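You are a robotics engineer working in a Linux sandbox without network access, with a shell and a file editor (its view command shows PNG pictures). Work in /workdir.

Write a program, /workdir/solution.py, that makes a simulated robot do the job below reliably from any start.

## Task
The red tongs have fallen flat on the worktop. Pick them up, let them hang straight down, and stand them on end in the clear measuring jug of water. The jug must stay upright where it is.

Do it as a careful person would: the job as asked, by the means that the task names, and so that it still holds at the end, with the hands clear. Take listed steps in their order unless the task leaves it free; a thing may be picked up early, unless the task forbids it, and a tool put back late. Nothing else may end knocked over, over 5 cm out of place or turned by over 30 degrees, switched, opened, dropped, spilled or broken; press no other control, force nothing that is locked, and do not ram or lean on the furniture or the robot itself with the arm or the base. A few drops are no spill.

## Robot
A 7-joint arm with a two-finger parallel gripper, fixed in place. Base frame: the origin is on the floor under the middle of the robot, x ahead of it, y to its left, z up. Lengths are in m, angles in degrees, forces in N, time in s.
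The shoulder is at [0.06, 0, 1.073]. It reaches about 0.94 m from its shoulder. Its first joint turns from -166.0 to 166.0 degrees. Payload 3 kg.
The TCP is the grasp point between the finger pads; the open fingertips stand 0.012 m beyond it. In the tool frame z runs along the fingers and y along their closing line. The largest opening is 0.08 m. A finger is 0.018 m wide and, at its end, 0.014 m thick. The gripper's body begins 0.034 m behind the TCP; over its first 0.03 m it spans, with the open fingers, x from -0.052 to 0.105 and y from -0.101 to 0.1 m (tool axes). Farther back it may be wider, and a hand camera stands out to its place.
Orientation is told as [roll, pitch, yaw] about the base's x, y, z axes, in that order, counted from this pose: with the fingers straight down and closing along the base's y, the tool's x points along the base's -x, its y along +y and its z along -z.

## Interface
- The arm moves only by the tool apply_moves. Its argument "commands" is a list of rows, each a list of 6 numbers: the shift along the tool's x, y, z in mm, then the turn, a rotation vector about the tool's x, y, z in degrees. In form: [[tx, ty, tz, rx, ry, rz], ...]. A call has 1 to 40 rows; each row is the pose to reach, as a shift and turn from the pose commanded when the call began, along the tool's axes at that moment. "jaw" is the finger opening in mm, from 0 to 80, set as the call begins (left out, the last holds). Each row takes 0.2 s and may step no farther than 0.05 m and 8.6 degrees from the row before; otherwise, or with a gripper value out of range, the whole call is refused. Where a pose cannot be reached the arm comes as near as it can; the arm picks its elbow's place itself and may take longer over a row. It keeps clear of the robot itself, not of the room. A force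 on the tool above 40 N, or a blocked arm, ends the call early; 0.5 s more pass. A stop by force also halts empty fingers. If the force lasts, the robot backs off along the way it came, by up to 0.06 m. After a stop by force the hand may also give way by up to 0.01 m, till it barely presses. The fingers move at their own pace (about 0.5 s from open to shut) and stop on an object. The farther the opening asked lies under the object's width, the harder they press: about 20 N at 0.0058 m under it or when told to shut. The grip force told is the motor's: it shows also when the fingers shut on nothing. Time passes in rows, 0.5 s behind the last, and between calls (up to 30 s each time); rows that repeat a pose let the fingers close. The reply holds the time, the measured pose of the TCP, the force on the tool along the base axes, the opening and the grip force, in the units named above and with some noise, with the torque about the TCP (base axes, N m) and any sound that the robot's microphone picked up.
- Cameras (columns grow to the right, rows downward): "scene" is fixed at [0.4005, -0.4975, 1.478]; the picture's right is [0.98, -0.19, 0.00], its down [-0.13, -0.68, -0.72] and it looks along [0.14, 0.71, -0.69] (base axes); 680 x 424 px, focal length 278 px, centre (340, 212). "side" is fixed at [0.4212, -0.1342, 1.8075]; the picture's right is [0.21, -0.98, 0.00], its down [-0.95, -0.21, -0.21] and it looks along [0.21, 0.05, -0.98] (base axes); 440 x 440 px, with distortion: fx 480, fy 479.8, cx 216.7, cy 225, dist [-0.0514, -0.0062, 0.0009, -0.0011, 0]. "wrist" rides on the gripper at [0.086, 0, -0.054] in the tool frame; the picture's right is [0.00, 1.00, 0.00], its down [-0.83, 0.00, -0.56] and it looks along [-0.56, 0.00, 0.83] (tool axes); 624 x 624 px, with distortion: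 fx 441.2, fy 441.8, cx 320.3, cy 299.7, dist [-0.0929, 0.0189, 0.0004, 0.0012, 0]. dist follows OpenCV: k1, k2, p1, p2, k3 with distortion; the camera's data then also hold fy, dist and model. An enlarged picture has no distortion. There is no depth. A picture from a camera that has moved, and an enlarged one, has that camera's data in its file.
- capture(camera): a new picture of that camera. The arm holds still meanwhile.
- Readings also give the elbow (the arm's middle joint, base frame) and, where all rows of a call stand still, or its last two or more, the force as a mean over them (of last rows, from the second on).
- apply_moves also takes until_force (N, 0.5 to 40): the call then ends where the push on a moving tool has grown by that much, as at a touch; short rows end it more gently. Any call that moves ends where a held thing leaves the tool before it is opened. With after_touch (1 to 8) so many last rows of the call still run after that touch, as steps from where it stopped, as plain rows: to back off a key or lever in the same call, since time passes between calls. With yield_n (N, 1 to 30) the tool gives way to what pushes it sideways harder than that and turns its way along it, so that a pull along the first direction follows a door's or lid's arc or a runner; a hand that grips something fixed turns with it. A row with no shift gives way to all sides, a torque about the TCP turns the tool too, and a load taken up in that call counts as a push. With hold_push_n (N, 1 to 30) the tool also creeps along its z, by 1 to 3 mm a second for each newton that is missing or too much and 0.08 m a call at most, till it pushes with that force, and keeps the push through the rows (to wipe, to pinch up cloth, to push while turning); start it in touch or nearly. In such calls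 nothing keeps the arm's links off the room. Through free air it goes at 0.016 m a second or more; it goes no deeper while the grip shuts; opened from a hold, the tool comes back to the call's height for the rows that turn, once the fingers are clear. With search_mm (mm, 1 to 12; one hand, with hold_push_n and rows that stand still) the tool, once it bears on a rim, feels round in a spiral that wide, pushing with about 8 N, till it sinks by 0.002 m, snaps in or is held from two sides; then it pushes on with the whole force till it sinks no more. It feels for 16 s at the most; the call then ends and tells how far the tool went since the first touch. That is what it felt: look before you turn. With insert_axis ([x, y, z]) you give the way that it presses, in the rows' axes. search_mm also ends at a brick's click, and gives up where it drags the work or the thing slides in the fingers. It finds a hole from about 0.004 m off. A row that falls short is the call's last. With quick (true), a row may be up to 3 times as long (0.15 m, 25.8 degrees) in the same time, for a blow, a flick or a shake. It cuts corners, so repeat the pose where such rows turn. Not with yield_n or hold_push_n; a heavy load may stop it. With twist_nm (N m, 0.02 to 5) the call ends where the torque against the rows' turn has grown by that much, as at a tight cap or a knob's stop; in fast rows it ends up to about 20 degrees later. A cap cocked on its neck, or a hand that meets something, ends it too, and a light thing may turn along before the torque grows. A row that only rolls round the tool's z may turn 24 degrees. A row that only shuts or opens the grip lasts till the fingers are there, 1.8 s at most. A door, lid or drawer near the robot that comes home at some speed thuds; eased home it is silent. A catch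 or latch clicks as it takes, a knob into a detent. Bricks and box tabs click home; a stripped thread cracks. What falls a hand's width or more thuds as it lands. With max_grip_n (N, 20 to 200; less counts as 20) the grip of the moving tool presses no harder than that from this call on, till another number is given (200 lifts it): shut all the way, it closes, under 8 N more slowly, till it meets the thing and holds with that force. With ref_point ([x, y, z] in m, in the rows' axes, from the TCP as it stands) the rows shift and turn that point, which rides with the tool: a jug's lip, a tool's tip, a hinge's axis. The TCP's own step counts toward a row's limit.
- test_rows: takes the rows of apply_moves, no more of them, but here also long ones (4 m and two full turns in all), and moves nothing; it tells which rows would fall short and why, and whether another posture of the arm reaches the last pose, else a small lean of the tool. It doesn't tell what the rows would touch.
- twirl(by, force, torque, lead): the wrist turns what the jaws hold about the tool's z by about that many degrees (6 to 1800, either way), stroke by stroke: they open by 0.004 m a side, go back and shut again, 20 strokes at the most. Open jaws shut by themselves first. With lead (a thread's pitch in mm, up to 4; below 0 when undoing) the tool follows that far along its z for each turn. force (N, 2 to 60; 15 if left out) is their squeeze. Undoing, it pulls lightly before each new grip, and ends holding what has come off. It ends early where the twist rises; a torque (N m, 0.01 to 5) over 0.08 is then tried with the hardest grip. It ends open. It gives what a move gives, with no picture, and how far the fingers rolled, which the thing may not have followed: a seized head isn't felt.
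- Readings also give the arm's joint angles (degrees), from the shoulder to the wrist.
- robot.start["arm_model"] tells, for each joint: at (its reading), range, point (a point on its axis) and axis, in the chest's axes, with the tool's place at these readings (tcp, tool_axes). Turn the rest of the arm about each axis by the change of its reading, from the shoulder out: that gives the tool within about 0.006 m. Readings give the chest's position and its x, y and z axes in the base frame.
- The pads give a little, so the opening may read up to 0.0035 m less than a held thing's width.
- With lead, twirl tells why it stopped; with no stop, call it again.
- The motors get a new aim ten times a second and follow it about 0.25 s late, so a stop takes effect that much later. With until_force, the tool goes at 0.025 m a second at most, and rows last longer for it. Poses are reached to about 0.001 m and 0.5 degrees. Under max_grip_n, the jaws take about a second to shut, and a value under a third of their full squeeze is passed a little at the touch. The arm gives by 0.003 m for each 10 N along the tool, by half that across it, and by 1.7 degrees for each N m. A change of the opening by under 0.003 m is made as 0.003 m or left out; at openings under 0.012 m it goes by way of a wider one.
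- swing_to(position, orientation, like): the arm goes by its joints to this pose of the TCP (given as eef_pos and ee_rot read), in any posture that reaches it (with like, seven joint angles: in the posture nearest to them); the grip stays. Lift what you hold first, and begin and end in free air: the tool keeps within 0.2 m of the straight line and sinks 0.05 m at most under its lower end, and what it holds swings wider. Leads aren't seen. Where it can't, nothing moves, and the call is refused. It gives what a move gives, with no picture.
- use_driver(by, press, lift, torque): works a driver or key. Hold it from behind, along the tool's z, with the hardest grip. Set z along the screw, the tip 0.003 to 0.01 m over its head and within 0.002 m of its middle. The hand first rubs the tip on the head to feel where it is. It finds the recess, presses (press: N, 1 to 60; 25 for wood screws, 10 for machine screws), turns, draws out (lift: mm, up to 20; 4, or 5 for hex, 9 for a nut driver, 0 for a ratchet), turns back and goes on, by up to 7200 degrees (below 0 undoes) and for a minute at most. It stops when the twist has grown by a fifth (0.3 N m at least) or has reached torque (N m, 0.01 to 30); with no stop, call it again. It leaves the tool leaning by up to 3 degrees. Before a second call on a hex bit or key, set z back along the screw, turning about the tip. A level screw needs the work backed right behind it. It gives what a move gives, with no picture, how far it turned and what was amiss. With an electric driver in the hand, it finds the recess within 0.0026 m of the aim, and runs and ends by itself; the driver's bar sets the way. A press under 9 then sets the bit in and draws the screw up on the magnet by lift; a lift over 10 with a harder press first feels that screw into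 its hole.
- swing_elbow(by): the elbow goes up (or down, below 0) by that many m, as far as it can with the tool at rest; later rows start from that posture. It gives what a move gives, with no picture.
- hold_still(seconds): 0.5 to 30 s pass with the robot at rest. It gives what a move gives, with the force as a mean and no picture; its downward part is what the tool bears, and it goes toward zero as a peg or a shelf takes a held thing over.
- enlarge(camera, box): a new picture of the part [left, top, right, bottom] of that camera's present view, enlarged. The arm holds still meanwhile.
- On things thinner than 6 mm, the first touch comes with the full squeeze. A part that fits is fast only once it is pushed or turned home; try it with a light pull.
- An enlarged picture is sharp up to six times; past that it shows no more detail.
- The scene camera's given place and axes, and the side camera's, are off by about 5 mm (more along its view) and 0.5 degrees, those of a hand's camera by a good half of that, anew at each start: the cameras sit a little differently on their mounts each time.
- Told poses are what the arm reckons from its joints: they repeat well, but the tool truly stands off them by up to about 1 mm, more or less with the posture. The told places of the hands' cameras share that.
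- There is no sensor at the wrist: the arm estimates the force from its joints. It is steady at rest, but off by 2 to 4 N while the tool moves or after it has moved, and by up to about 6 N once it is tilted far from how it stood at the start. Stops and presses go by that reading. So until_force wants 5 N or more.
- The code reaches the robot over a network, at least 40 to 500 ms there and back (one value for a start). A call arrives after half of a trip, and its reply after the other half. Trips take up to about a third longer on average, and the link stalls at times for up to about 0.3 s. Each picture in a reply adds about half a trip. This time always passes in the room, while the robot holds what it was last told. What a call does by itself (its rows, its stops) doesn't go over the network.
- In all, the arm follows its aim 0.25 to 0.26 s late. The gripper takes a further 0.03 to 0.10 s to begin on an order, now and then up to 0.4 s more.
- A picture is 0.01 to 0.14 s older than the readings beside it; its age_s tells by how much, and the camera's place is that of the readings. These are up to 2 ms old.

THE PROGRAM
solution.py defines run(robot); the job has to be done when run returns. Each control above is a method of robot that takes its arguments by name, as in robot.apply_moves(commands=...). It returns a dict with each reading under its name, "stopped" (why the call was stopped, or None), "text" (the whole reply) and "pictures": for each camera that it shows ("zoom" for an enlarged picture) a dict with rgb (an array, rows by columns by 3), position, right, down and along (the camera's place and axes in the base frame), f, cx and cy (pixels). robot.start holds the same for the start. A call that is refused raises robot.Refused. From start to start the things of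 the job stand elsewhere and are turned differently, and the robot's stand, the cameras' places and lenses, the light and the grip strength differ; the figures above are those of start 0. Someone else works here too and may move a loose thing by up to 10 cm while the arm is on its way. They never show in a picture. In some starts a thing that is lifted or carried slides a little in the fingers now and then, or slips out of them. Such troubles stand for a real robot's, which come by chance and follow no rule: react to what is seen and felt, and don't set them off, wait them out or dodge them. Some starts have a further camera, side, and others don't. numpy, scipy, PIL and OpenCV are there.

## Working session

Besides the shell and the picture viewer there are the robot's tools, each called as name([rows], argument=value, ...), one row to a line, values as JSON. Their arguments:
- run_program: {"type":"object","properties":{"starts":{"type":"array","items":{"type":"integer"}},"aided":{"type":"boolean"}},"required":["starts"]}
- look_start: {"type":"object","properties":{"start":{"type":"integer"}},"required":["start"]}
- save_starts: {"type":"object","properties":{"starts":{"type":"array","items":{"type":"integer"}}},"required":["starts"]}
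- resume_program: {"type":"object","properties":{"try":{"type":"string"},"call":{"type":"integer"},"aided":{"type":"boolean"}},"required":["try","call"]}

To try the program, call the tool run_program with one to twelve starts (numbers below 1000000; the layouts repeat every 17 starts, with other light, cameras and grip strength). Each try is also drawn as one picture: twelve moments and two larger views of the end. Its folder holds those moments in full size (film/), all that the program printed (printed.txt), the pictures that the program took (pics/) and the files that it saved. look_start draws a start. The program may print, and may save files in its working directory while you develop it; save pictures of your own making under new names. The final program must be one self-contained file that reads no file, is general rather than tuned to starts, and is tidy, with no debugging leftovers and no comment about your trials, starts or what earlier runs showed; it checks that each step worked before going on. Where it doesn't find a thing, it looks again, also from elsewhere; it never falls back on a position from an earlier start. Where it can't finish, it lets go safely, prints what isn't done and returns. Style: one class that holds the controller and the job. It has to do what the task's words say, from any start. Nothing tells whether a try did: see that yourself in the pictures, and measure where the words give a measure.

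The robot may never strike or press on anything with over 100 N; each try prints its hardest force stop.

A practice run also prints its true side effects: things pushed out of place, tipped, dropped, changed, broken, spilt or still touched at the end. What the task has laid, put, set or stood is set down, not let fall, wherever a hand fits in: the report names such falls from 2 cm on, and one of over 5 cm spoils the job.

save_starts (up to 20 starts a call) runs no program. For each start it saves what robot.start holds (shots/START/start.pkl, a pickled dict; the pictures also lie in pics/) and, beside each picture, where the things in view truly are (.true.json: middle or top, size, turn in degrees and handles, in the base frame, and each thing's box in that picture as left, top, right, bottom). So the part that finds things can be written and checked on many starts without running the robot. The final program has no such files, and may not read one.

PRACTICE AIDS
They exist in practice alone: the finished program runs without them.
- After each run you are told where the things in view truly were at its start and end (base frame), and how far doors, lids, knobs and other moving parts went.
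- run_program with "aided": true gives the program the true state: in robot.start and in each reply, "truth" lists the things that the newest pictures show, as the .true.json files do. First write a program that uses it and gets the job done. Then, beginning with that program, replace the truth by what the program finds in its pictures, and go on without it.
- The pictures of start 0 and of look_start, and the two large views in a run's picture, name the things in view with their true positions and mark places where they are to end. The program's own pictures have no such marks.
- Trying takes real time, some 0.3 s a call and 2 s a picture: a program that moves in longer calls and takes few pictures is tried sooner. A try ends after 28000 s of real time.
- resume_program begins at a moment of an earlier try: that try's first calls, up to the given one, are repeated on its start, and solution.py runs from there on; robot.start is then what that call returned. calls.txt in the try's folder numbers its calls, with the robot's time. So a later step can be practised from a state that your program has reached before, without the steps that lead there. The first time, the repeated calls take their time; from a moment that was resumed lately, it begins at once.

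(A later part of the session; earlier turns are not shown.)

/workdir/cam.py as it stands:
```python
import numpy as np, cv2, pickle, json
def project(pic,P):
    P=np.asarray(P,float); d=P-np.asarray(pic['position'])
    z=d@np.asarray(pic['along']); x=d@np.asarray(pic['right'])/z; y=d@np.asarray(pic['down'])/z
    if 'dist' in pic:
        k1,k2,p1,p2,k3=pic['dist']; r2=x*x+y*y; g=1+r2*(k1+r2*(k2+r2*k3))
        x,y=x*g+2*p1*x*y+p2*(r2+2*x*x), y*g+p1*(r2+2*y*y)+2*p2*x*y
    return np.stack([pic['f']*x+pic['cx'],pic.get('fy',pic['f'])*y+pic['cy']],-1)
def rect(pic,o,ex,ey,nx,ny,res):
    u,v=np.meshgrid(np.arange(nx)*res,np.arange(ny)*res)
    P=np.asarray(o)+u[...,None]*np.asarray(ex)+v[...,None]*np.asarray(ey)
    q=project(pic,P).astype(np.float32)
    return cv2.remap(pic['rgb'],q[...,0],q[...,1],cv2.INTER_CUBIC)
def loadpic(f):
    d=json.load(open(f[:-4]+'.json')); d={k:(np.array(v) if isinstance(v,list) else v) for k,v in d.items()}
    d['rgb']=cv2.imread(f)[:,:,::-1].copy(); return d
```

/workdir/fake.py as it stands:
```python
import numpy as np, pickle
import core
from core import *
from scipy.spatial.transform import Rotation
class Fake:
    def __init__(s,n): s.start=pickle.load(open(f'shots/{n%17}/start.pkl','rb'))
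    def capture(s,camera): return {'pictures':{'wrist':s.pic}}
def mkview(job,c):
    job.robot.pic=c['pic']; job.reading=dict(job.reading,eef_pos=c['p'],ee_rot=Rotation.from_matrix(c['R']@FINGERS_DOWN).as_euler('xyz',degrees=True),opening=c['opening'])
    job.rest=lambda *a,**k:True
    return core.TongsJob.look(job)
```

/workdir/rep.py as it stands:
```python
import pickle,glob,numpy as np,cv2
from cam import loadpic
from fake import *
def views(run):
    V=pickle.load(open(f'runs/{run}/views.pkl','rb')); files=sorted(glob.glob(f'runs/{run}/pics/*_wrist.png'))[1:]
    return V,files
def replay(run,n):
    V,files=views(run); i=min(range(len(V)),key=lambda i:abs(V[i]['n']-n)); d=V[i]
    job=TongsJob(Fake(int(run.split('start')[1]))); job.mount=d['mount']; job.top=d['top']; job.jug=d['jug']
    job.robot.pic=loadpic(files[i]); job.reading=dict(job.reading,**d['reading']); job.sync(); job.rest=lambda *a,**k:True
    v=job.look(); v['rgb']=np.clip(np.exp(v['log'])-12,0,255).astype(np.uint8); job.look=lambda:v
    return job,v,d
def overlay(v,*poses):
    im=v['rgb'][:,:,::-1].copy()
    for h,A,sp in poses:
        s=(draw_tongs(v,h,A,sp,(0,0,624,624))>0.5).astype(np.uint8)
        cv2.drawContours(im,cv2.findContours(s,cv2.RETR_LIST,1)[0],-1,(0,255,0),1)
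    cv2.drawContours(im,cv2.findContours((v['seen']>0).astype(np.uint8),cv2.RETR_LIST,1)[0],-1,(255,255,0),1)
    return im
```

run_program(starts=[117,118,119,120,121,122,123,124,125,126,127,128], aided=true)

```text
start 117: the program ran to its end; ended at 167 s after 116 calls; force stops 0; side effects: none; picture: runs/019_start117/film.png
truly, at the start (base frame, m): tongs middle [0.704, 0.28, 0.915], turned -86.0 degrees; measuring jug middle [0.653, -0.275, 0.972], turned -15.0 degrees
truly, at the end (base frame, m): tongs middle [0.594, -0.261, 1.037], turned -36.0 degrees; measuring jug middle [0.653, -0.275, 0.972], turned -15.0 degrees
truly, parts that move: kitchen scale tare button slides from 0 (shut) to 2 (open) mm: -0 at the start, -0 to -0 on the way, -0 at the end
Done: the tongs stand in the jug.

start 118: the program ran to its end; ended at 213 s after 132 calls; force stops 0; side effects: none; picture: runs/019_start118/film.png
truly, at the start (base frame, m): tongs middle [0.621, 0.422, 0.915], turned -87.0 degrees; measuring jug top [0.682, 0.135, 0.904], turned 75.0 degrees
truly, at the end (base frame, m): tongs middle [0.643, 0.116, 1.037], turned 1.0 degrees; measuring jug middle [0.686, 0.149, 0.972], turned 75.0 degrees
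truly, parts that move: kitchen scale tare button slides from 0 (shut) to 2 (open) mm: -0 at the start, -0 to -0 on the way, -0 at the end; left middle cupboard door turns from 0 (shut) to 108 (open) degrees: 0 at the start, 0 to 0 on the way, 0 at the end
Done: the tongs stand in the jug.

start 119: the program ran to its end; ended at 133 s after 81 calls; force stops 0; side effects: none; picture: runs/019_start119/film.png
truly, at the start (base frame, m): tongs middle [0.751, 0.059, 0.915], turned 71.0 degrees; measuring jug middle [0.632, -0.286, 0.972], turned 5.0 degrees
truly, at the end (base frame, m): tongs middle [0.572, -0.278, 1.036], turned -39.0 degrees; measuring jug middle [0.631, -0.286, 0.972], turned 5.0 degrees
truly, parts that move: kitchen scale tare button slides from 0 (shut) to 2 (open) mm: -0 at the start, -0 to -0 on the way, -0 at the end
Done: the tongs stand in the jug.

start 120: the program ran to its end; ended at 419 s after 247 calls; force stops 0; side effects: none; picture: runs/019_start120/film.png
truly, at the start (base frame, m): tongs middle [0.158, 0.72, 0.915], turned -45.0 degrees; kitchen scale tare button middle [0.664, 0.125, 0.919], slid to -0.0 (shut 0.0, open 0.002); kitchen scale middle [0.679, 0.226, 0.909], turned -41.0 degrees
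truly, at the end (base frame, m): tongs middle [0.588, 0.441, 1.035], turned 41.0 degrees; lid middle [0.849, 0.481, 1.167], turned -25.0 degrees; measuring jug middle [0.624, 0.483, 0.972], turned 26.0 degrees; kitchen scale middle [0.679, 0.226, 0.909], turned -41.0 degrees; sunflower oil bottle middle [0.849, 0.481, 1.036], turned -25.0 degrees; kitchen scale tare button middle [0.664, 0.125, 0.919], slid to -0.0 (shut 0.0, open 0.002)
truly, parts that move: kitchen scale tare button slides from 0 (shut) to 2 (open) mm: -0 at the start, -0 to -0 on the way, -0 at the end; dial turns from 0 (shut) to 355 (open) degrees: 0 at the start, 0 to 0 on the way, 0 at the end; right middle cupboard door turns from 0 (shut) to 108 (open) degrees: 0 at the start, 0 to 0 on the way, 0 at the end; top pan unit pan drawer slides from 0 (shut) to 475 (open) mm: 0 at the start, 0 to 0 on the way, 0 at the end
Done: the tongs stand in the jug.

start 121: the program ran to its end; ended at 612 s after 319 calls; force stops 0; side effects: none; picture: runs/019_start121/film.png
truly, at the start (base frame, m): tongs middle [0.642, 0.253, 0.915], turned -45.0 degrees
truly, at the end (base frame, m): tongs middle [0.611, 0.206, 0.937], turned -74.0 degrees
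truly, parts that move: kitchen scale tare button slides from 0 (shut) to 2 (open) mm: -0 at the start, -0 to -0 on the way, -0 at the end; right middle cupboard door turns from 0 (shut) to 108 (open) degrees: 0 at the start, 0 to 0 on the way, 0 at the end
Not done: the tongs don't stand in the jug.

start 122: the program ran to its end; ended at 187 s after 127 calls; force stops 0; side effects: none; picture: runs/019_start122/film.png
truly, at the start (base frame, m): tongs middle [0.757, 0.138, 0.915], turned 91.0 degrees; measuring jug middle [0.698, -0.152, 0.972], turned -125.0 degrees
truly, at the end (base frame, m): tongs middle [0.663, -0.139, 1.038], turned -21.0 degrees; measuring jug middle [0.698, -0.152, 0.972], turned -125.0 degrees
truly, parts that move: kitchen scale tare button slides from 0 (shut) to 2 (open) mm: -0 at the start, -0 to -0 on the way, -0 at the end; right middle cupboard door turns from 0 (shut) to 108 (open) degrees: 0 at the start, 0 to 0 on the way, 0 at the end
Done: the tongs stand in the jug.

start 123: the program ran to its end; ended at 198 s after 126 calls; force stops 0; side effects: none; picture: runs/019_start123/film.png
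truly, at the start (base frame, m): tongs middle [0.686, 0.156, 0.915], turned -146.0 degrees; measuring jug middle [0.765, -0.18, 0.972], turned -112.0 degrees
truly, at the end (base frame, m): tongs middle [0.728, -0.166, 1.037], turned -27.0 degrees; measuring jug middle [0.765, -0.18, 0.972], turned -112.0 degrees
truly, parts that move: kitchen scale tare button slides from 0 (shut) to 2 (open) mm: -0 at the start, -0 to -0 on the way, -0 at the end
Done: the tongs stand in the jug.

start 124: the program ran to its end; ended at 196 s after 111 calls; force stops 0; side effects: none; picture: runs/019_start124/film.png
truly, at the start (base frame, m): tongs middle [0.023, 0.67, 0.915], turned -33.0 degrees; measuring jug top [0.507, 0.546, 0.904], turned 175.0 degrees; kitchen scale tare button middle [0.593, 0.196, 0.919], slid to -0.0 (shut 0.0, open 0.002); kitchen scale middle [0.608, 0.297, 0.909], turned -41.0 degrees; measuring jug middle [0.493, 0.547, 0.972], turned 175.0 degrees; top pan unit pan drawer middle [0.601, 0.313, 0.77], slid to 0.0 (shut 0.0, open 0.475)
truly, at the end (base frame, m): tongs middle [0.495, 0.506, 1.037], turned 44.0 degrees; lid middle [0.778, 0.552, 1.167], turned -25.0 degrees; measuring jug middle [0.493, 0.547, 0.972], turned 175.0 degrees; kitchen scale middle [0.608, 0.297, 0.909], turned -41.0 degrees; kitchen scale tare button middle [0.593, 0.196, 0.919], slid to -0.0 (shut 0.0, open 0.002); sunflower oil bottle middle [0.778, 0.552, 1.036], turned -25.0 degrees; air fryer temperature dial middle [0.914, 0.384, 1.13], turned to 0.0 degrees (shut 0.0, open 270.0)
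truly, parts that move: kitchen scale tare button slides from 0 (shut) to 2 (open) mm: -0 at the start, -0 to -0 on the way, -0 at the end; top pan unit pan drawer slides from 0 (shut) to 475 (open) mm: 0 at the start, 0 to 0 on the way, 0 at the end; air fryer temperature dial turns from 0 (shut) to 270 (open) degrees: 0 at the start, 0 to 0 on the way, 0 at the end; dial turns from 0 (shut) to 355 (open) degrees: 0 at the start, 0 to 0 on the way, 0 at the end; right middle cupboard door turns from 0 (shut) to 108 (open) degrees: 0 at the start, 0 to 0 on the way, 0 at the end
Done: the tongs stand in the jug.

start 125: the program ran to its end; ended at 201 s after 109 calls; force stops 0; side effects: none; picture: runs/019_start125/film.png
truly, at the start (base frame, m): tongs middle [0.726, 0.074, 0.915], turned -156.0 degrees
truly, at the end (base frame, m): tongs middle [0.701, -0.233, 1.039], turned -24.0 degrees; measuring jug middle [0.731, -0.24, 0.972], turned -162.0 degrees
truly, parts that move: kitchen scale tare button slides from 0 (shut) to 2 (open) mm: -0 at the start, -0 to -0 on the way, -0 at the end
Done: the tongs stand in the jug.

start 126: the program ran to its end; ended at 585 s after 329 calls; force stops 0; side effects: none; picture: runs/019_start126/film.png
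truly, at the start (base frame, m): tongs middle [0.725, 0.27, 0.915], turned -89.0 degrees; measuring jug top [0.755, -0.276, 0.904], turned -124.0 degrees; measuring jug middle [0.747, -0.288, 0.972], turned -124.0 degrees
truly, at the end (base frame, m): tongs middle [0.632, 0.059, 0.937], turned -69.0 degrees; measuring jug top [0.755, -0.276, 0.904], turned -124.0 degrees
truly, parts that move: left middle cupboard door turns from 0 (shut) to 108 (open) degrees: 0 at the start, 0 to 0 on the way, 0 at the end; right middle cupboard door turns from 0 (shut) to 108 (open) degrees: 0 at the start, 0 to 0 on the way, 0 at the end
Not done: the tongs don't stand in the jug.

start 127: the program ran to its end; ended at 208 s after 134 calls; force stops 0; side effects: none; picture: runs/019_start127/film.png
truly, at the start (base frame, m): tongs middle [0.717, 0.23, 0.915], turned -177.0 degrees
truly, at the end (base frame, m): tongs middle [0.846, -0.268, 1.037], turned -22.0 degrees; measuring jug middle [0.89, -0.253, 0.972], turned 84.0 degrees; kitchen scale middle [0.84, -0.52, 0.909], turned -86.0 degrees; kitchen scale tare button middle [0.758, -0.581, 0.919], slid to -0.0 (shut 0.0, open 0.002); lid middle [1.14, -0.46, 1.167], turned -70.0 degrees
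truly, parts that move: kitchen scale tare button slides from 0 (shut) to 2 (open) mm: -0 at the start, -0 to -0 on the way, -0 at the end
Done: the tongs stand in the jug.

start 128: the program ran to its end; ended at 166 s after 108 calls; force stops 0; side effects: none; picture: runs/019_start128/film.png
truly, at the start (base frame, m): tongs middle [0.796, 0.29, 0.915], turned -75.0 degrees; measuring jug top [0.773, -0.118, 0.904], turned -80.0 degrees
truly, at the end (base frame, m): tongs middle [0.731, -0.127, 1.038], turned -15.0 degrees; measuring jug middle [0.776, -0.132, 0.972], turned -80.0 degrees
Done: the tongs stand in the jug.
```

```bash
cd /workdir && python sm.py 019; grep -h ' pinch' runs/019*/log.txt | awk '{printf "%s/%s ",$4,$5}'; echo; awk '/left the tool/{p=1} /#1[1-9][0-9] /{exit} p' runs/019_start121/log.txt | cut -c1-200 | head -40
```

```text
117 surveyT shift#51 raiseT#79 standT#104 | hang ['0.3'] tl 16 seen 17
118 surveyT reach_dF#42 shift#42 shift#69 raiseT#97 standT#121 | hang ['0.3'] tl 17 seen 17
119 surveyT raiseT#45 standT#70 | hang ['0.3'] tl 19 seen 20
120 surveyT shift#46 raiseT#74 !!STOP78(left) turn_haF#78 standF#78 !!STOP105(left) raiseF#105 !!STOP131(left) raiseF#131 !!STOP157(left) raiseF#157 !!STOP183(left) raiseF#183 raiseT#211 standT#236 | hang ['0.2'] tl 25 seen 26
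121 surveyT !!STOP42(left) raiseF#42 raiseT#70 !!STOP81(left) carry_tF#81 measureF#83 standF#83 reach_dF#100 toppl#100 reach_dF#119 toppl#119 reach_dF#138 toppl#138 reach_dF#157 toppl#157 reach_dF#176 toppl#176 reach_dF#195 toppl#195 reach_dF#214 toppl#214 reach_dF#233 toppl#233 reach_dF#252 toppl#252 reach_dF#271 toppl#271 reach_dF#290 toppl#290 reach_dF#309 toppl#309 | hang ['0.3'] tl 0 seen 84
122 surveyT reach_dF#36 shift#36 shift#63 raiseT#92 standT#116 | hang ['0.5'] tl 13 seen 14
123 surveyT reach_dF#36 shift#36 shift#63 raiseT#91 standT#115 | hang ['0.3'] tl 18 seen 18
124 surveyT shift#46 raiseT#74 standT#99 | hang ['0.5'] tl 18 seen 18
125 surveyT shift#44 raiseT#72 standT#96 | hang ['0.3'] tl 13 seen 13
126 surveyT shift#44 reach_dF#63 raiseF#63 raiseT#91 !!STOP96(left) turn_haF#96 standF#96 !!STOP123(left) raiseF#123 !!STOP149(left) raiseF#149 raiseT#177 !!STOP188(left) carry_tF#188 measureF#190 standF#190 reach_dF#204 toppl#204 reach_dF#220 toppl#220 reach_dF#236 toppl#236 reach_dF#255 toppl#255 reach_dF#271 toppl#271 reach_dF#287 toppl#287 reach_dF#303 toppl#303 reach_dF#319 toppl#319 | hang ['0.4'] tl 0 seen 84
127 surveyT shift#42 shift#70 raiseT#98 standT#123 | hang ['0.4'] tl 17 seen 18
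128 surveyT shift#44 raiseT#72 standT#96 | hang ['0.3'] tl 16 seen 16
o21.1/g10 o20.8/g11 o21.2/g12 o20.0/g12 o20.5/g13 o20.2/g12 o20.2/g13 o20.2/g13 o20.2/g13 o20.5/g11 o20.9/g11 o20.7/g10 o20.0/g12 o20.6/g12 o19.2/g12 o20.1/g11 o20.1/g12 o20.1/g12 o20.1/g12 o20.9/g11 o21.0/g12 
  !!STOP 42 apply_moves stopped in row 8: the held thing left the tool; the commanded pose is now the measured one [0.571 0.303 1.024] F [-0.6 -0.9 -2.5] o 0.0173 None
raise_tongs False  #42 t69 o17.3 g0 p[0.571 0.303 1.024] q[-0 113 0 76] T[0.635 0.254 0.913] y-43 tl2 z0.893
back_off None  #44 t72 o56.4 g0 p[0.571 0.302 1.094] q[0 107 0 76] T[0.635 0.254 0.913] y-43 tl2 z0.893
  jug? [0.509 0.031] 0.04
  jug? [0.697 -0.113] 0.31
  fit 0.97 sp6.2 e1z0.04 e3z1.00
  fit 0.47 sp6.2 e1z0.08 e3z-0.05
  fit 0.42 sp6.2 e1z0.13 e3z-0.07
  fit 0.12 sp6.2 e1z-1.00 e3z-0.00
find_tongs True h[0.5330 0.3302 0.9099] e1[0.73 -0.68 0.04] e3z1.00 yaw-43.1 #52 t85 o56.4 g0 p[0.582 0.135 1.288] q[-17 122 -11 -173] T[0.635 0.254 0.913] y-43 tl2 z0.893
      fit 0.98 sp6.2 e1z0.04 e3z1.00
    tongs_stayed True h[0.5324 0.3295 0.9099] e1[0.73 -0.68 0.04] e3z1.00 yaw-43.0 #58 t99 o56.4 g0 p[0.546 0.317 1.085] q[3 110 -0 76] T[0.635 0.254 0.913] y-43 tl2 z0.893
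      fit 0.95 sp6.2 e1z0.04 e3z1.00
    tongs_stayed True h[0.5325 0.3296 0.9099] e1[0.73 -0.68 0.04] e3z1.00 yaw-43.0 #61 t106 o56.4 g0 p[0.546 0.317 0.980] q[3 118 -1 77] T[0.635 0.254 0.913] y-43 tl2 z0.893
      fit 0.94 sp6.2 e1z0.04 e3z1.00
    tongs_stayed True h[0.5318 0.3300 0.9099] e1[0.73 -0.68 0.04] e3z1.00 yaw-42.9 #64 t110 o56.4 g0 p[0.546 0.317 0.925] q[-0 120 -0 76] T[0.635 0.254 0.913] y-43 tl2 z0.893
  reach_down True  #65 t111 o56.4 g0 p[0.545 0.318 0.925] q[-0 120 -0 76] T[0.635 0.254 0.913] y-43 tl2 z0.893
  pinch #67 t115 o20.9 g11 p[0.545 0.318 0.925] q[-0 120 -0 76] T[0.634 0.253 0.913] y-44 tl2 z0.893
raise_tongs True  #70 t121 o17.0 g23 p[0.629 0.240 1.123] q[-4 98 1 65] T[0.675 0.202 1.022] y-52 tl58 z0.9
    fit 0.97 sp1.7 e1z-0.85 e3z0.52
    fit 0.97 sp1.8 e1z-0.84 e3z0.54
  measure_grip True a57.6 s10.5 off3.0 y0.4 side-0.5 tips[0.724 0.149 0.910] tilt32.4 #72 t122 o16.8 g24 p[0.629 0.240 1.123] q[-4 98 1 65] T[0.675 0.202 1.022] y-52 tl58 z0.9
  turn_hand True  #75 t132 o16.3 g23 p[0.742 0.197 1.137] q[10 66 -5 -164] T[0.685 0.191 1.034] y172 tl60 z0.908
    fit 0.98 sp1.0 e1z-0.87 e3z0.49
    fit 0.98 sp1.0 e1z-0.87 e3z0.50
  measure_grip True a59.8 s10.3 off3.9 y0.6 side-0.3 tips[0.620 0.192 0.919] tilt30.2 #77 t133 o16.3 g23 p[0.742 0.197 1.137] q[10 66 -5 -164] T[0.685 0.191 1.033] y172 tl60 z0.908
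      fit 0.97 sp0.9 e1z-1.00 e3z0.00
      fit 0.98 sp1.0 e1z-1.00 e3z0.00
    measure_grip True a59.9 s10.4 off3.8 y1.1 side-0.5 tips[0.620 0.192 0.925] tilt0.3 #80 t137 o16.3 g23 p[0.616 0.191 1.174] q[9 125 -0 -176] T[0.619 0.189 1.056] y111 tl90 z0.92
  hang_straight True  #80 t137 o16.3 g23 p[0.616 0.191 1.174] q[9 125 -0 -176] T[0.619 0.189 1.056] y111 tl90 z0.92
    !!STOP 81 apply_moves stopped in row 12: the held thing left the tool; the commanded pose is now the measured on [0.636 0.109 1.324] F [-2.1 -1.1 -1.4] o 0.0 None
  carry_to False  #81 t141 o0.0 g17 p[0.636 0.109 1.324] q[4 105 -1 -177] T[0.612 0.204 0.942] y-74 tl90 z0.915
  measure_grip False a59.9 s10.4 off3.8 y1.1 side-0.5 tips[0.639 0.109 1.074] tilt0.2 #83 t142 o0.0 g18 p[0.636 0.109 1.324] q[4 105 -1 -177] T[0.611 0.206 0.937] y-74 tl90 z0.9
stand_in_jug False  #83 t142 o0.0 g18 p[0.636 0.109 1.324] q[4 105 -1 -177] T[0.611 0.206 0.937] y-74 tl90 z0.9
back_off None  #85 t145 o55.7 g0 p[0.601 0.104 1.385] q[4 99 -1 -177] T[0.611 0.206 0.937] y-74 tl90 z0.9
  jug? [0.683 -0.107] 0.21
  jug? [0.699 -0.157] 0.53
  fit 0.69 sp6.2 e1z0.26 e3z0.65
  fit 0.74 sp6.2 e1z0.02 e3z0.55
  fit 0.97 sp6.2 e1z0.11 e3z0.08
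```

```bash
cd /workdir && awk '/find_tongs.* #9[0-9] /{p=1} /#12[0-9] /{exit} p' runs/019_start121/log.txt | cut -c1-200 | head -20; awk '/#19[5-9] /{p=1} /#21[0-9] /{exit} p' runs/019_start126/log.txt | cut -c1-200 | head; grep -h 'left the tool' runs/019_start12[06]/log.txt | cut -c1-180; python - <<'E'
import glob
from rep import *
V,F=views('019_start121'); ims=[cv2.imread(f) for v,f in zip(V,F) if 90<=v['n']<=100]
V,F=views('019_start126'); ims+=[cv2.imread(f) for v,f in zip(V,F) if 196<=v['n']<=204]
cv2.imwrite('v/a.png',np.hstack([cv2.resize(i,(400,400)) for i in ims]))
E
```

```text
find_tongs True h[0.5774 0.3259 0.9147] e1[0.27 -0.96 0.11] e3z0.08 yaw-74.5 #91 t150 o55.7 g0 p[0.570 0.014 1.288] q[-1 127 -1 -179] T[0.611 0.206 0.937] y-74 tl90 z0.9
      fit 0.94 sp6.2 e1z0.09 e3z0.12
    tongs_stayed True h[0.5774 0.3291 0.9171] e1[0.25 -0.96 0.09] e3z0.12 yaw-75.4 #97 t165 o55.7 g0 p[0.609 0.210 1.102] q[-12 107 1 95] T[0.611 0.206 0.937] y-74 tl90 z0.9
      fit 0.97 sp6.2 e1z0.03 e3z0.07
    tongs_stayed False h[0.5715 0.3434 0.9336] e1[0.26 -0.96 0.03] e3z0.07 yaw-74.8 #100 t171 o55.7 g0 p[0.607 0.212 0.998] q[-11 116 2 95] T[0.611 0.206 0.937] y-74 tl90 z0.9
  reach_down False  #100 t171 o55.7 g0 p[0.607 0.212 0.998] q[-11 116 2 95] T[0.611 0.206 0.937] y-74 tl90 z0.9
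topple None  #100 t171 o55.7 g0 p[0.607 0.212 0.998] q[-11 116 2 95] T[0.611 0.206 0.937] y-74 tl90 z0.9
back_off None  #102 t175 o55.7 g0 p[0.607 0.212 1.068] q[-11 110 1 96] T[0.611 0.206 0.937] y-74 tl90 z0.9
  jug? [0.693 -0.115] 0.33
  jug? [0.585 0.007] 0.06
  fit 0.60 sp6.2 e1z0.26 e3z0.78
  fit 0.62 sp6.2 e1z0.37 e3z0.70
  fit 0.97 sp6.2 e1z0.11 e3z0.07
  fit 0.51 sp6.2 e1z-1.00 e3z0.09
  fit 0.55 sp6.2 e1z-0.99 e3z0.11
find_tongs True h[0.5771 0.3271 0.9140] e1[0.26 -0.96 0.11] e3z0.07 yaw-74.7 #110 t188 o55.7 g0 p[0.492 0.268 1.288] q[-2 127 -2 -178] T[0.611 0.206 0.937] y-74 tl90 z0.9
      fit 0.94 sp6.2 e1z0.08 e3z0.12
    tongs_stayed True h[0.5769 0.3308 0.9207] e1[0.25 -0.96 0.08] e3z0.12 yaw-75.3 #116 t204 o55.7 g0 p[0.609 0.212 1.102] q[-6 107 0 96] T[0.611 0.206 0.937] y-74 tl90 z0.9
      fit 0.98 sp6.2 e1z0.02 e3z0.06
    tongs_stayed False h[0.5705 0.3463 0.9362] e1[0.26 -0.96 0.02] e3z0.06 yaw-74.7 #119 t210 o55.7 g0 p[0.608 0.215 0.996] q[-5 115 2 96] T[0.611 0.206 0.937] y-74 tl90 z0.9
find_tongs True h[0.5885 0.1743 0.9132] e1[0.35 -0.93 0.13] e3z0.02 yaw-69.1 #198 t329 o55.8 g0 p[0.599 -0.066 1.288] q[4 122 2 -182] T[0.632 0.059 0.937] y-69 tl90 z0.899
      fit 0.93 sp6.2 e1z0.11 e3z0.14
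    tongs_stayed False h[0.5879 0.1775 0.9134] e1[0.34 -0.93 0.11] e3z0.14 yaw-69.8 #204 t343 o55.8 g0 p[0.631 0.063 1.102] q[11 110 -1 76] T[0.632 0.059 0.937] y-69 tl90 z0.899
  reach_down False  #204 t343 o55.8 g0 p[0.631 0.063 1.102] q[11 110 -1 76] T[0.632 0.059 0.937] y-69 tl90 z0.899
topple None  #204 t343 o55.8 g0 p[0.631 0.063 1.102] q[11 110 -1 76] T[0.632 0.059 0.937] y-69 tl90 z0.899
back_off None  #206 t347 o55.8 g0 p[0.631 0.063 1.171] q[11 101 -0 76] T[0.632 0.059 0.937] y-69 tl90 z0.899
  jug? [0.758 -0.279] 0.59
  jug? [0.634 -0.115] 0.08
  fit 0.66 sp6.2 e1z0.29 e3z0.53
  fit 0.90 sp6.2 e1z0.22 e3z0.26
    !!STOP 78 apply_moves stopped in row 15: the held thing left the tool; the commanded pose is now the measured on [0.199 0.584 1.138] F [0.0 0.0 -1.5] o 0.0 None
  !!STOP 105 apply_moves stopped in row 5: the held thing left the tool; the commanded pose is now the measured one [0.158 0.448 0.986] F [-0.5 -0.4 -0.9] o 0.0178 None
  !!STOP 131 apply_moves stopped in row 11: the held thing left the tool; the commanded pose is now the measured on [0.170 0.490 1.071] F [0.4 -1.1 1.0] o 0.0174 None
  !!STOP 157 apply_moves stopped in row 8: the held thing left the tool; the commanded pose is now the measured one [0.164 0.454 1.026] F [-0.2 0.3 -0.7] o 0.0173 None
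  !!STOP 183 apply_moves stopped in row 5: the held thing left the tool; the commanded pose is now the measured one [0.160 0.435 0.985] F [1.4 -0.4 -0.6] o 0.0173 None
    !!STOP 96 apply_moves stopped in row 3: the held thing left the tool; the commanded pose is now the measured one [0.691 0.135 1.138] F [-1.3 0.1 -0.7] o 0.0 None
  !!STOP 123 apply_moves stopped in row 11: the held thing left the tool; the commanded pose is now the measured on [0.647 0.037 1.060] F [-0.9 0.4 -1.2] o 0.0174 None
  !!STOP 149 apply_moves stopped in row 7: the held thing left the tool; the commanded pose is now the measured one [0.634 0.010 1.013] F [-1.0 -0.2 -0.2] o 0.0177 None
    !!STOP 188 apply_moves stopped in row 14: the held thing left the tool; the commanded pose is now the measured on [0.684 0.023 1.323] F [0.6 0.8 0.9] o 0.0 None
```

View /workdir/v/a.png

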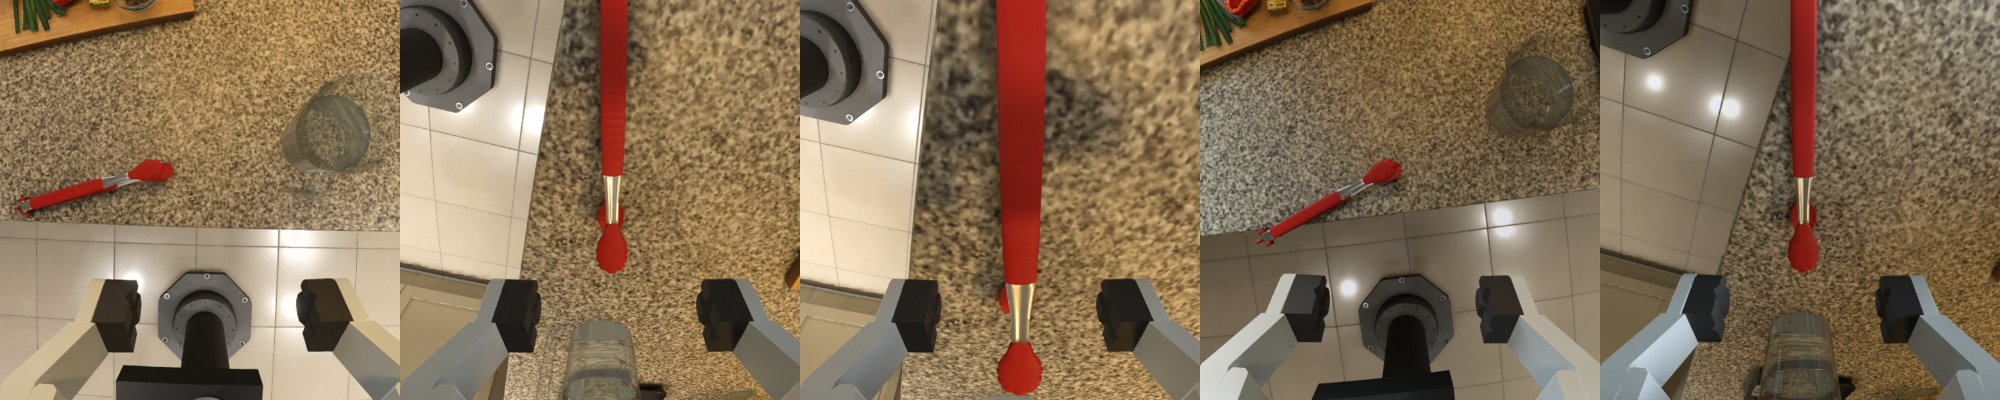

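```bash
cd /workdir && grep -v '^ *fit\|jug?' runs/019_start120/log.txt | tail -16 | cut -c1-200; for s in 119 122; do grep -v '^ *fit\|jug?' runs/019_start$s/log.txt | tail -7 | grep 'grip\|let_go\|find' | cut -c1-200; done
```

```text
  turn_hand True  #216 t375 o15.8 g36 p[0.232 0.665 1.134] q[9 75 -4 -164] T[0.203 0.610 1.036] y-130 tl59 z0.911
  measure_grip True a59.6 s10.9 off-2.5 y1.3 side-0.4 tips[0.171 0.551 0.921] tilt30.4 #218 t376 o15.8 g36 p[0.232 0.665 1.134] q[9 75 -4 -164] T[0.203 0.611 1.036] y-130 tl59 z0.911
    measure_grip True a59.5 s11.0 off-2.4 y1.0 side-0.6 tips[0.170 0.551 0.925] tilt0.2 #221 t379 o15.8 g36 p[0.171 0.554 1.173] q[8 130 -1 -176] T[0.171 0.551 1.057] y169 tl90 z0.921
  hang_straight True  #221 t379 o15.8 g36 p[0.171 0.554 1.173] q[8 130 -1 -176] T[0.171 0.551 1.057] y169 tl90 z0.921
  carry_to True  #223 t387 o15.8 g36 p[0.612 0.479 1.324] q[-7 69 0 -177] T[0.610 0.477 1.208] y131 tl90 z1.072
  jug_stayed True [0.611 0.477 0.900] #225 t388 o15.8 g36 p[0.612 0.478 1.324] q[-7 69 0 -177] T[0.610 0.476 1.208] y131 tl90 z1.072
  measure_grip True a59.7 s11.6 off-1.5 y0.5 side-0.5 tips[0.613 0.478 1.076] tilt0.2 #227 t389 o15.8 g36 p[0.612 0.478 1.324] q[-7 69 0 -177] T[0.610 0.476 1.208] y131 tl90 z1.072
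    measure_grip True a59.7 s11.3 off-1.9 y0.8 side-0.4 tips[0.611 0.476 1.020] tilt0.0 #230 t393 o15.8 g36 p[0.612 0.477 1.269] q[-7 81 -0 -177] T[0.610 0.475 1.153] y131 tl90 z1.017
    jug_stayed True [0.611 0.477 0.900] #232 t395 o15.8 g36 p[0.612 0.477 1.269] q[-7 81 -0 -177] T[0.610 0.475 1.153] y131 tl90 z1.017
    measure_grip True a59.6 s11.0 off-2.0 y0.8 side-0.3 tips[0.600 0.467 0.924] tilt10.9 #235 t402 o15.8 g36 p[0.566 0.437 1.170] q[-10 118 -5 -173] T[0.580 0.450 1.055] y70 tl100 z0.918
    !!STOP 236 apply_moves stopped in row 10: the force on the tool changed by as much as was asked; the commanded po [0.566 0.438 1.155] F [-0.5 0.0 0.8] o 0.0158 5
  lower_into_jug True  #236 t405 o15.8 g36 p[0.566 0.438 1.155] q[-10 119 -6 -172] T[0.581 0.450 1.040] y68 tl101 z0.903
stand_in_jug True  #236 t405 o15.8 g36 p[0.566 0.438 1.155] q[-10 119 -6 -172] T[0.581 0.450 1.040] y68 tl101 z0.903
let_go None  #238 t409 o29.8 g0 p[0.566 0.438 1.155] q[-10 119 -6 -172] T[0.590 0.440 1.035] y38 tl111 z0.904
back_off None  #240 t412 o55.8 g0 p[0.529 0.409 1.207] q[-9 124 -9 -170] T[0.588 0.441 1.035] y41 tl115 z0.906
find_tongs True h[0.5367 0.4150 1.1487] e1[0.33 0.28 -0.90] e3z-0.43 yaw40.7 #247 t419 o55.8 g0 p[0.577 0.320 1.288] q[-14 110 -4 -178] T[0.588 0.441 1.035] y41 tl115 z0.906
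    measure_grip True a60.2 s12.4 off-3.1 y0.6 side-0.5 tips[0.603 -0.278 0.923] tilt10.3 #69 t115 o16.0 g30 p[0.567 -0.259 1.167] q[1 136 -5 -173] T[0.581 -0.268 1.054] y2 tl100 z0.917
let_go None  #72 t122 o29.8 g0 p[0.567 -0.260 1.153] q[1 138 -6 -172] T[0.574 -0.279 1.037] y-40 tl108 z0.904
find_tongs True h[0.5489 -0.2398 1.1545] e1[0.26 -0.21 -0.94] e3z0.34 yaw-38.3 #81 t132 o56.0 g0 p[0.469 -0.298 1.288] q[-5 127 -4 -177] T[0.572 -0.278 1.036] y-39 tl109 z0.904
    measure_grip True a60.3 s11.5 off-1.7 y0.5 side-0.6 tips[0.692 -0.136 0.924] tilt10.8 #115 t172 o15.6 g37 p[0.647 -0.126 1.170] q[3 130 -5 -172] T[0.666 -0.131 1.055] y17 tl100 z0.918
let_go None  #118 t178 o29.9 g0 p[0.648 -0.126 1.155] q[3 132 -6 -172] T[0.662 -0.141 1.039] y-17 tl103 z0.904
find_tongs True h[0.6418 -0.1142 1.1606] e1[0.22 -0.08 -0.97] e3z0.23 yaw-19.7 #127 t187 o55.8 g0 p[0.564 -0.194 1.289] q[-4 122 -3 -178] T[0.663 -0.139 1.038] y-21 tl103 z0.904
```

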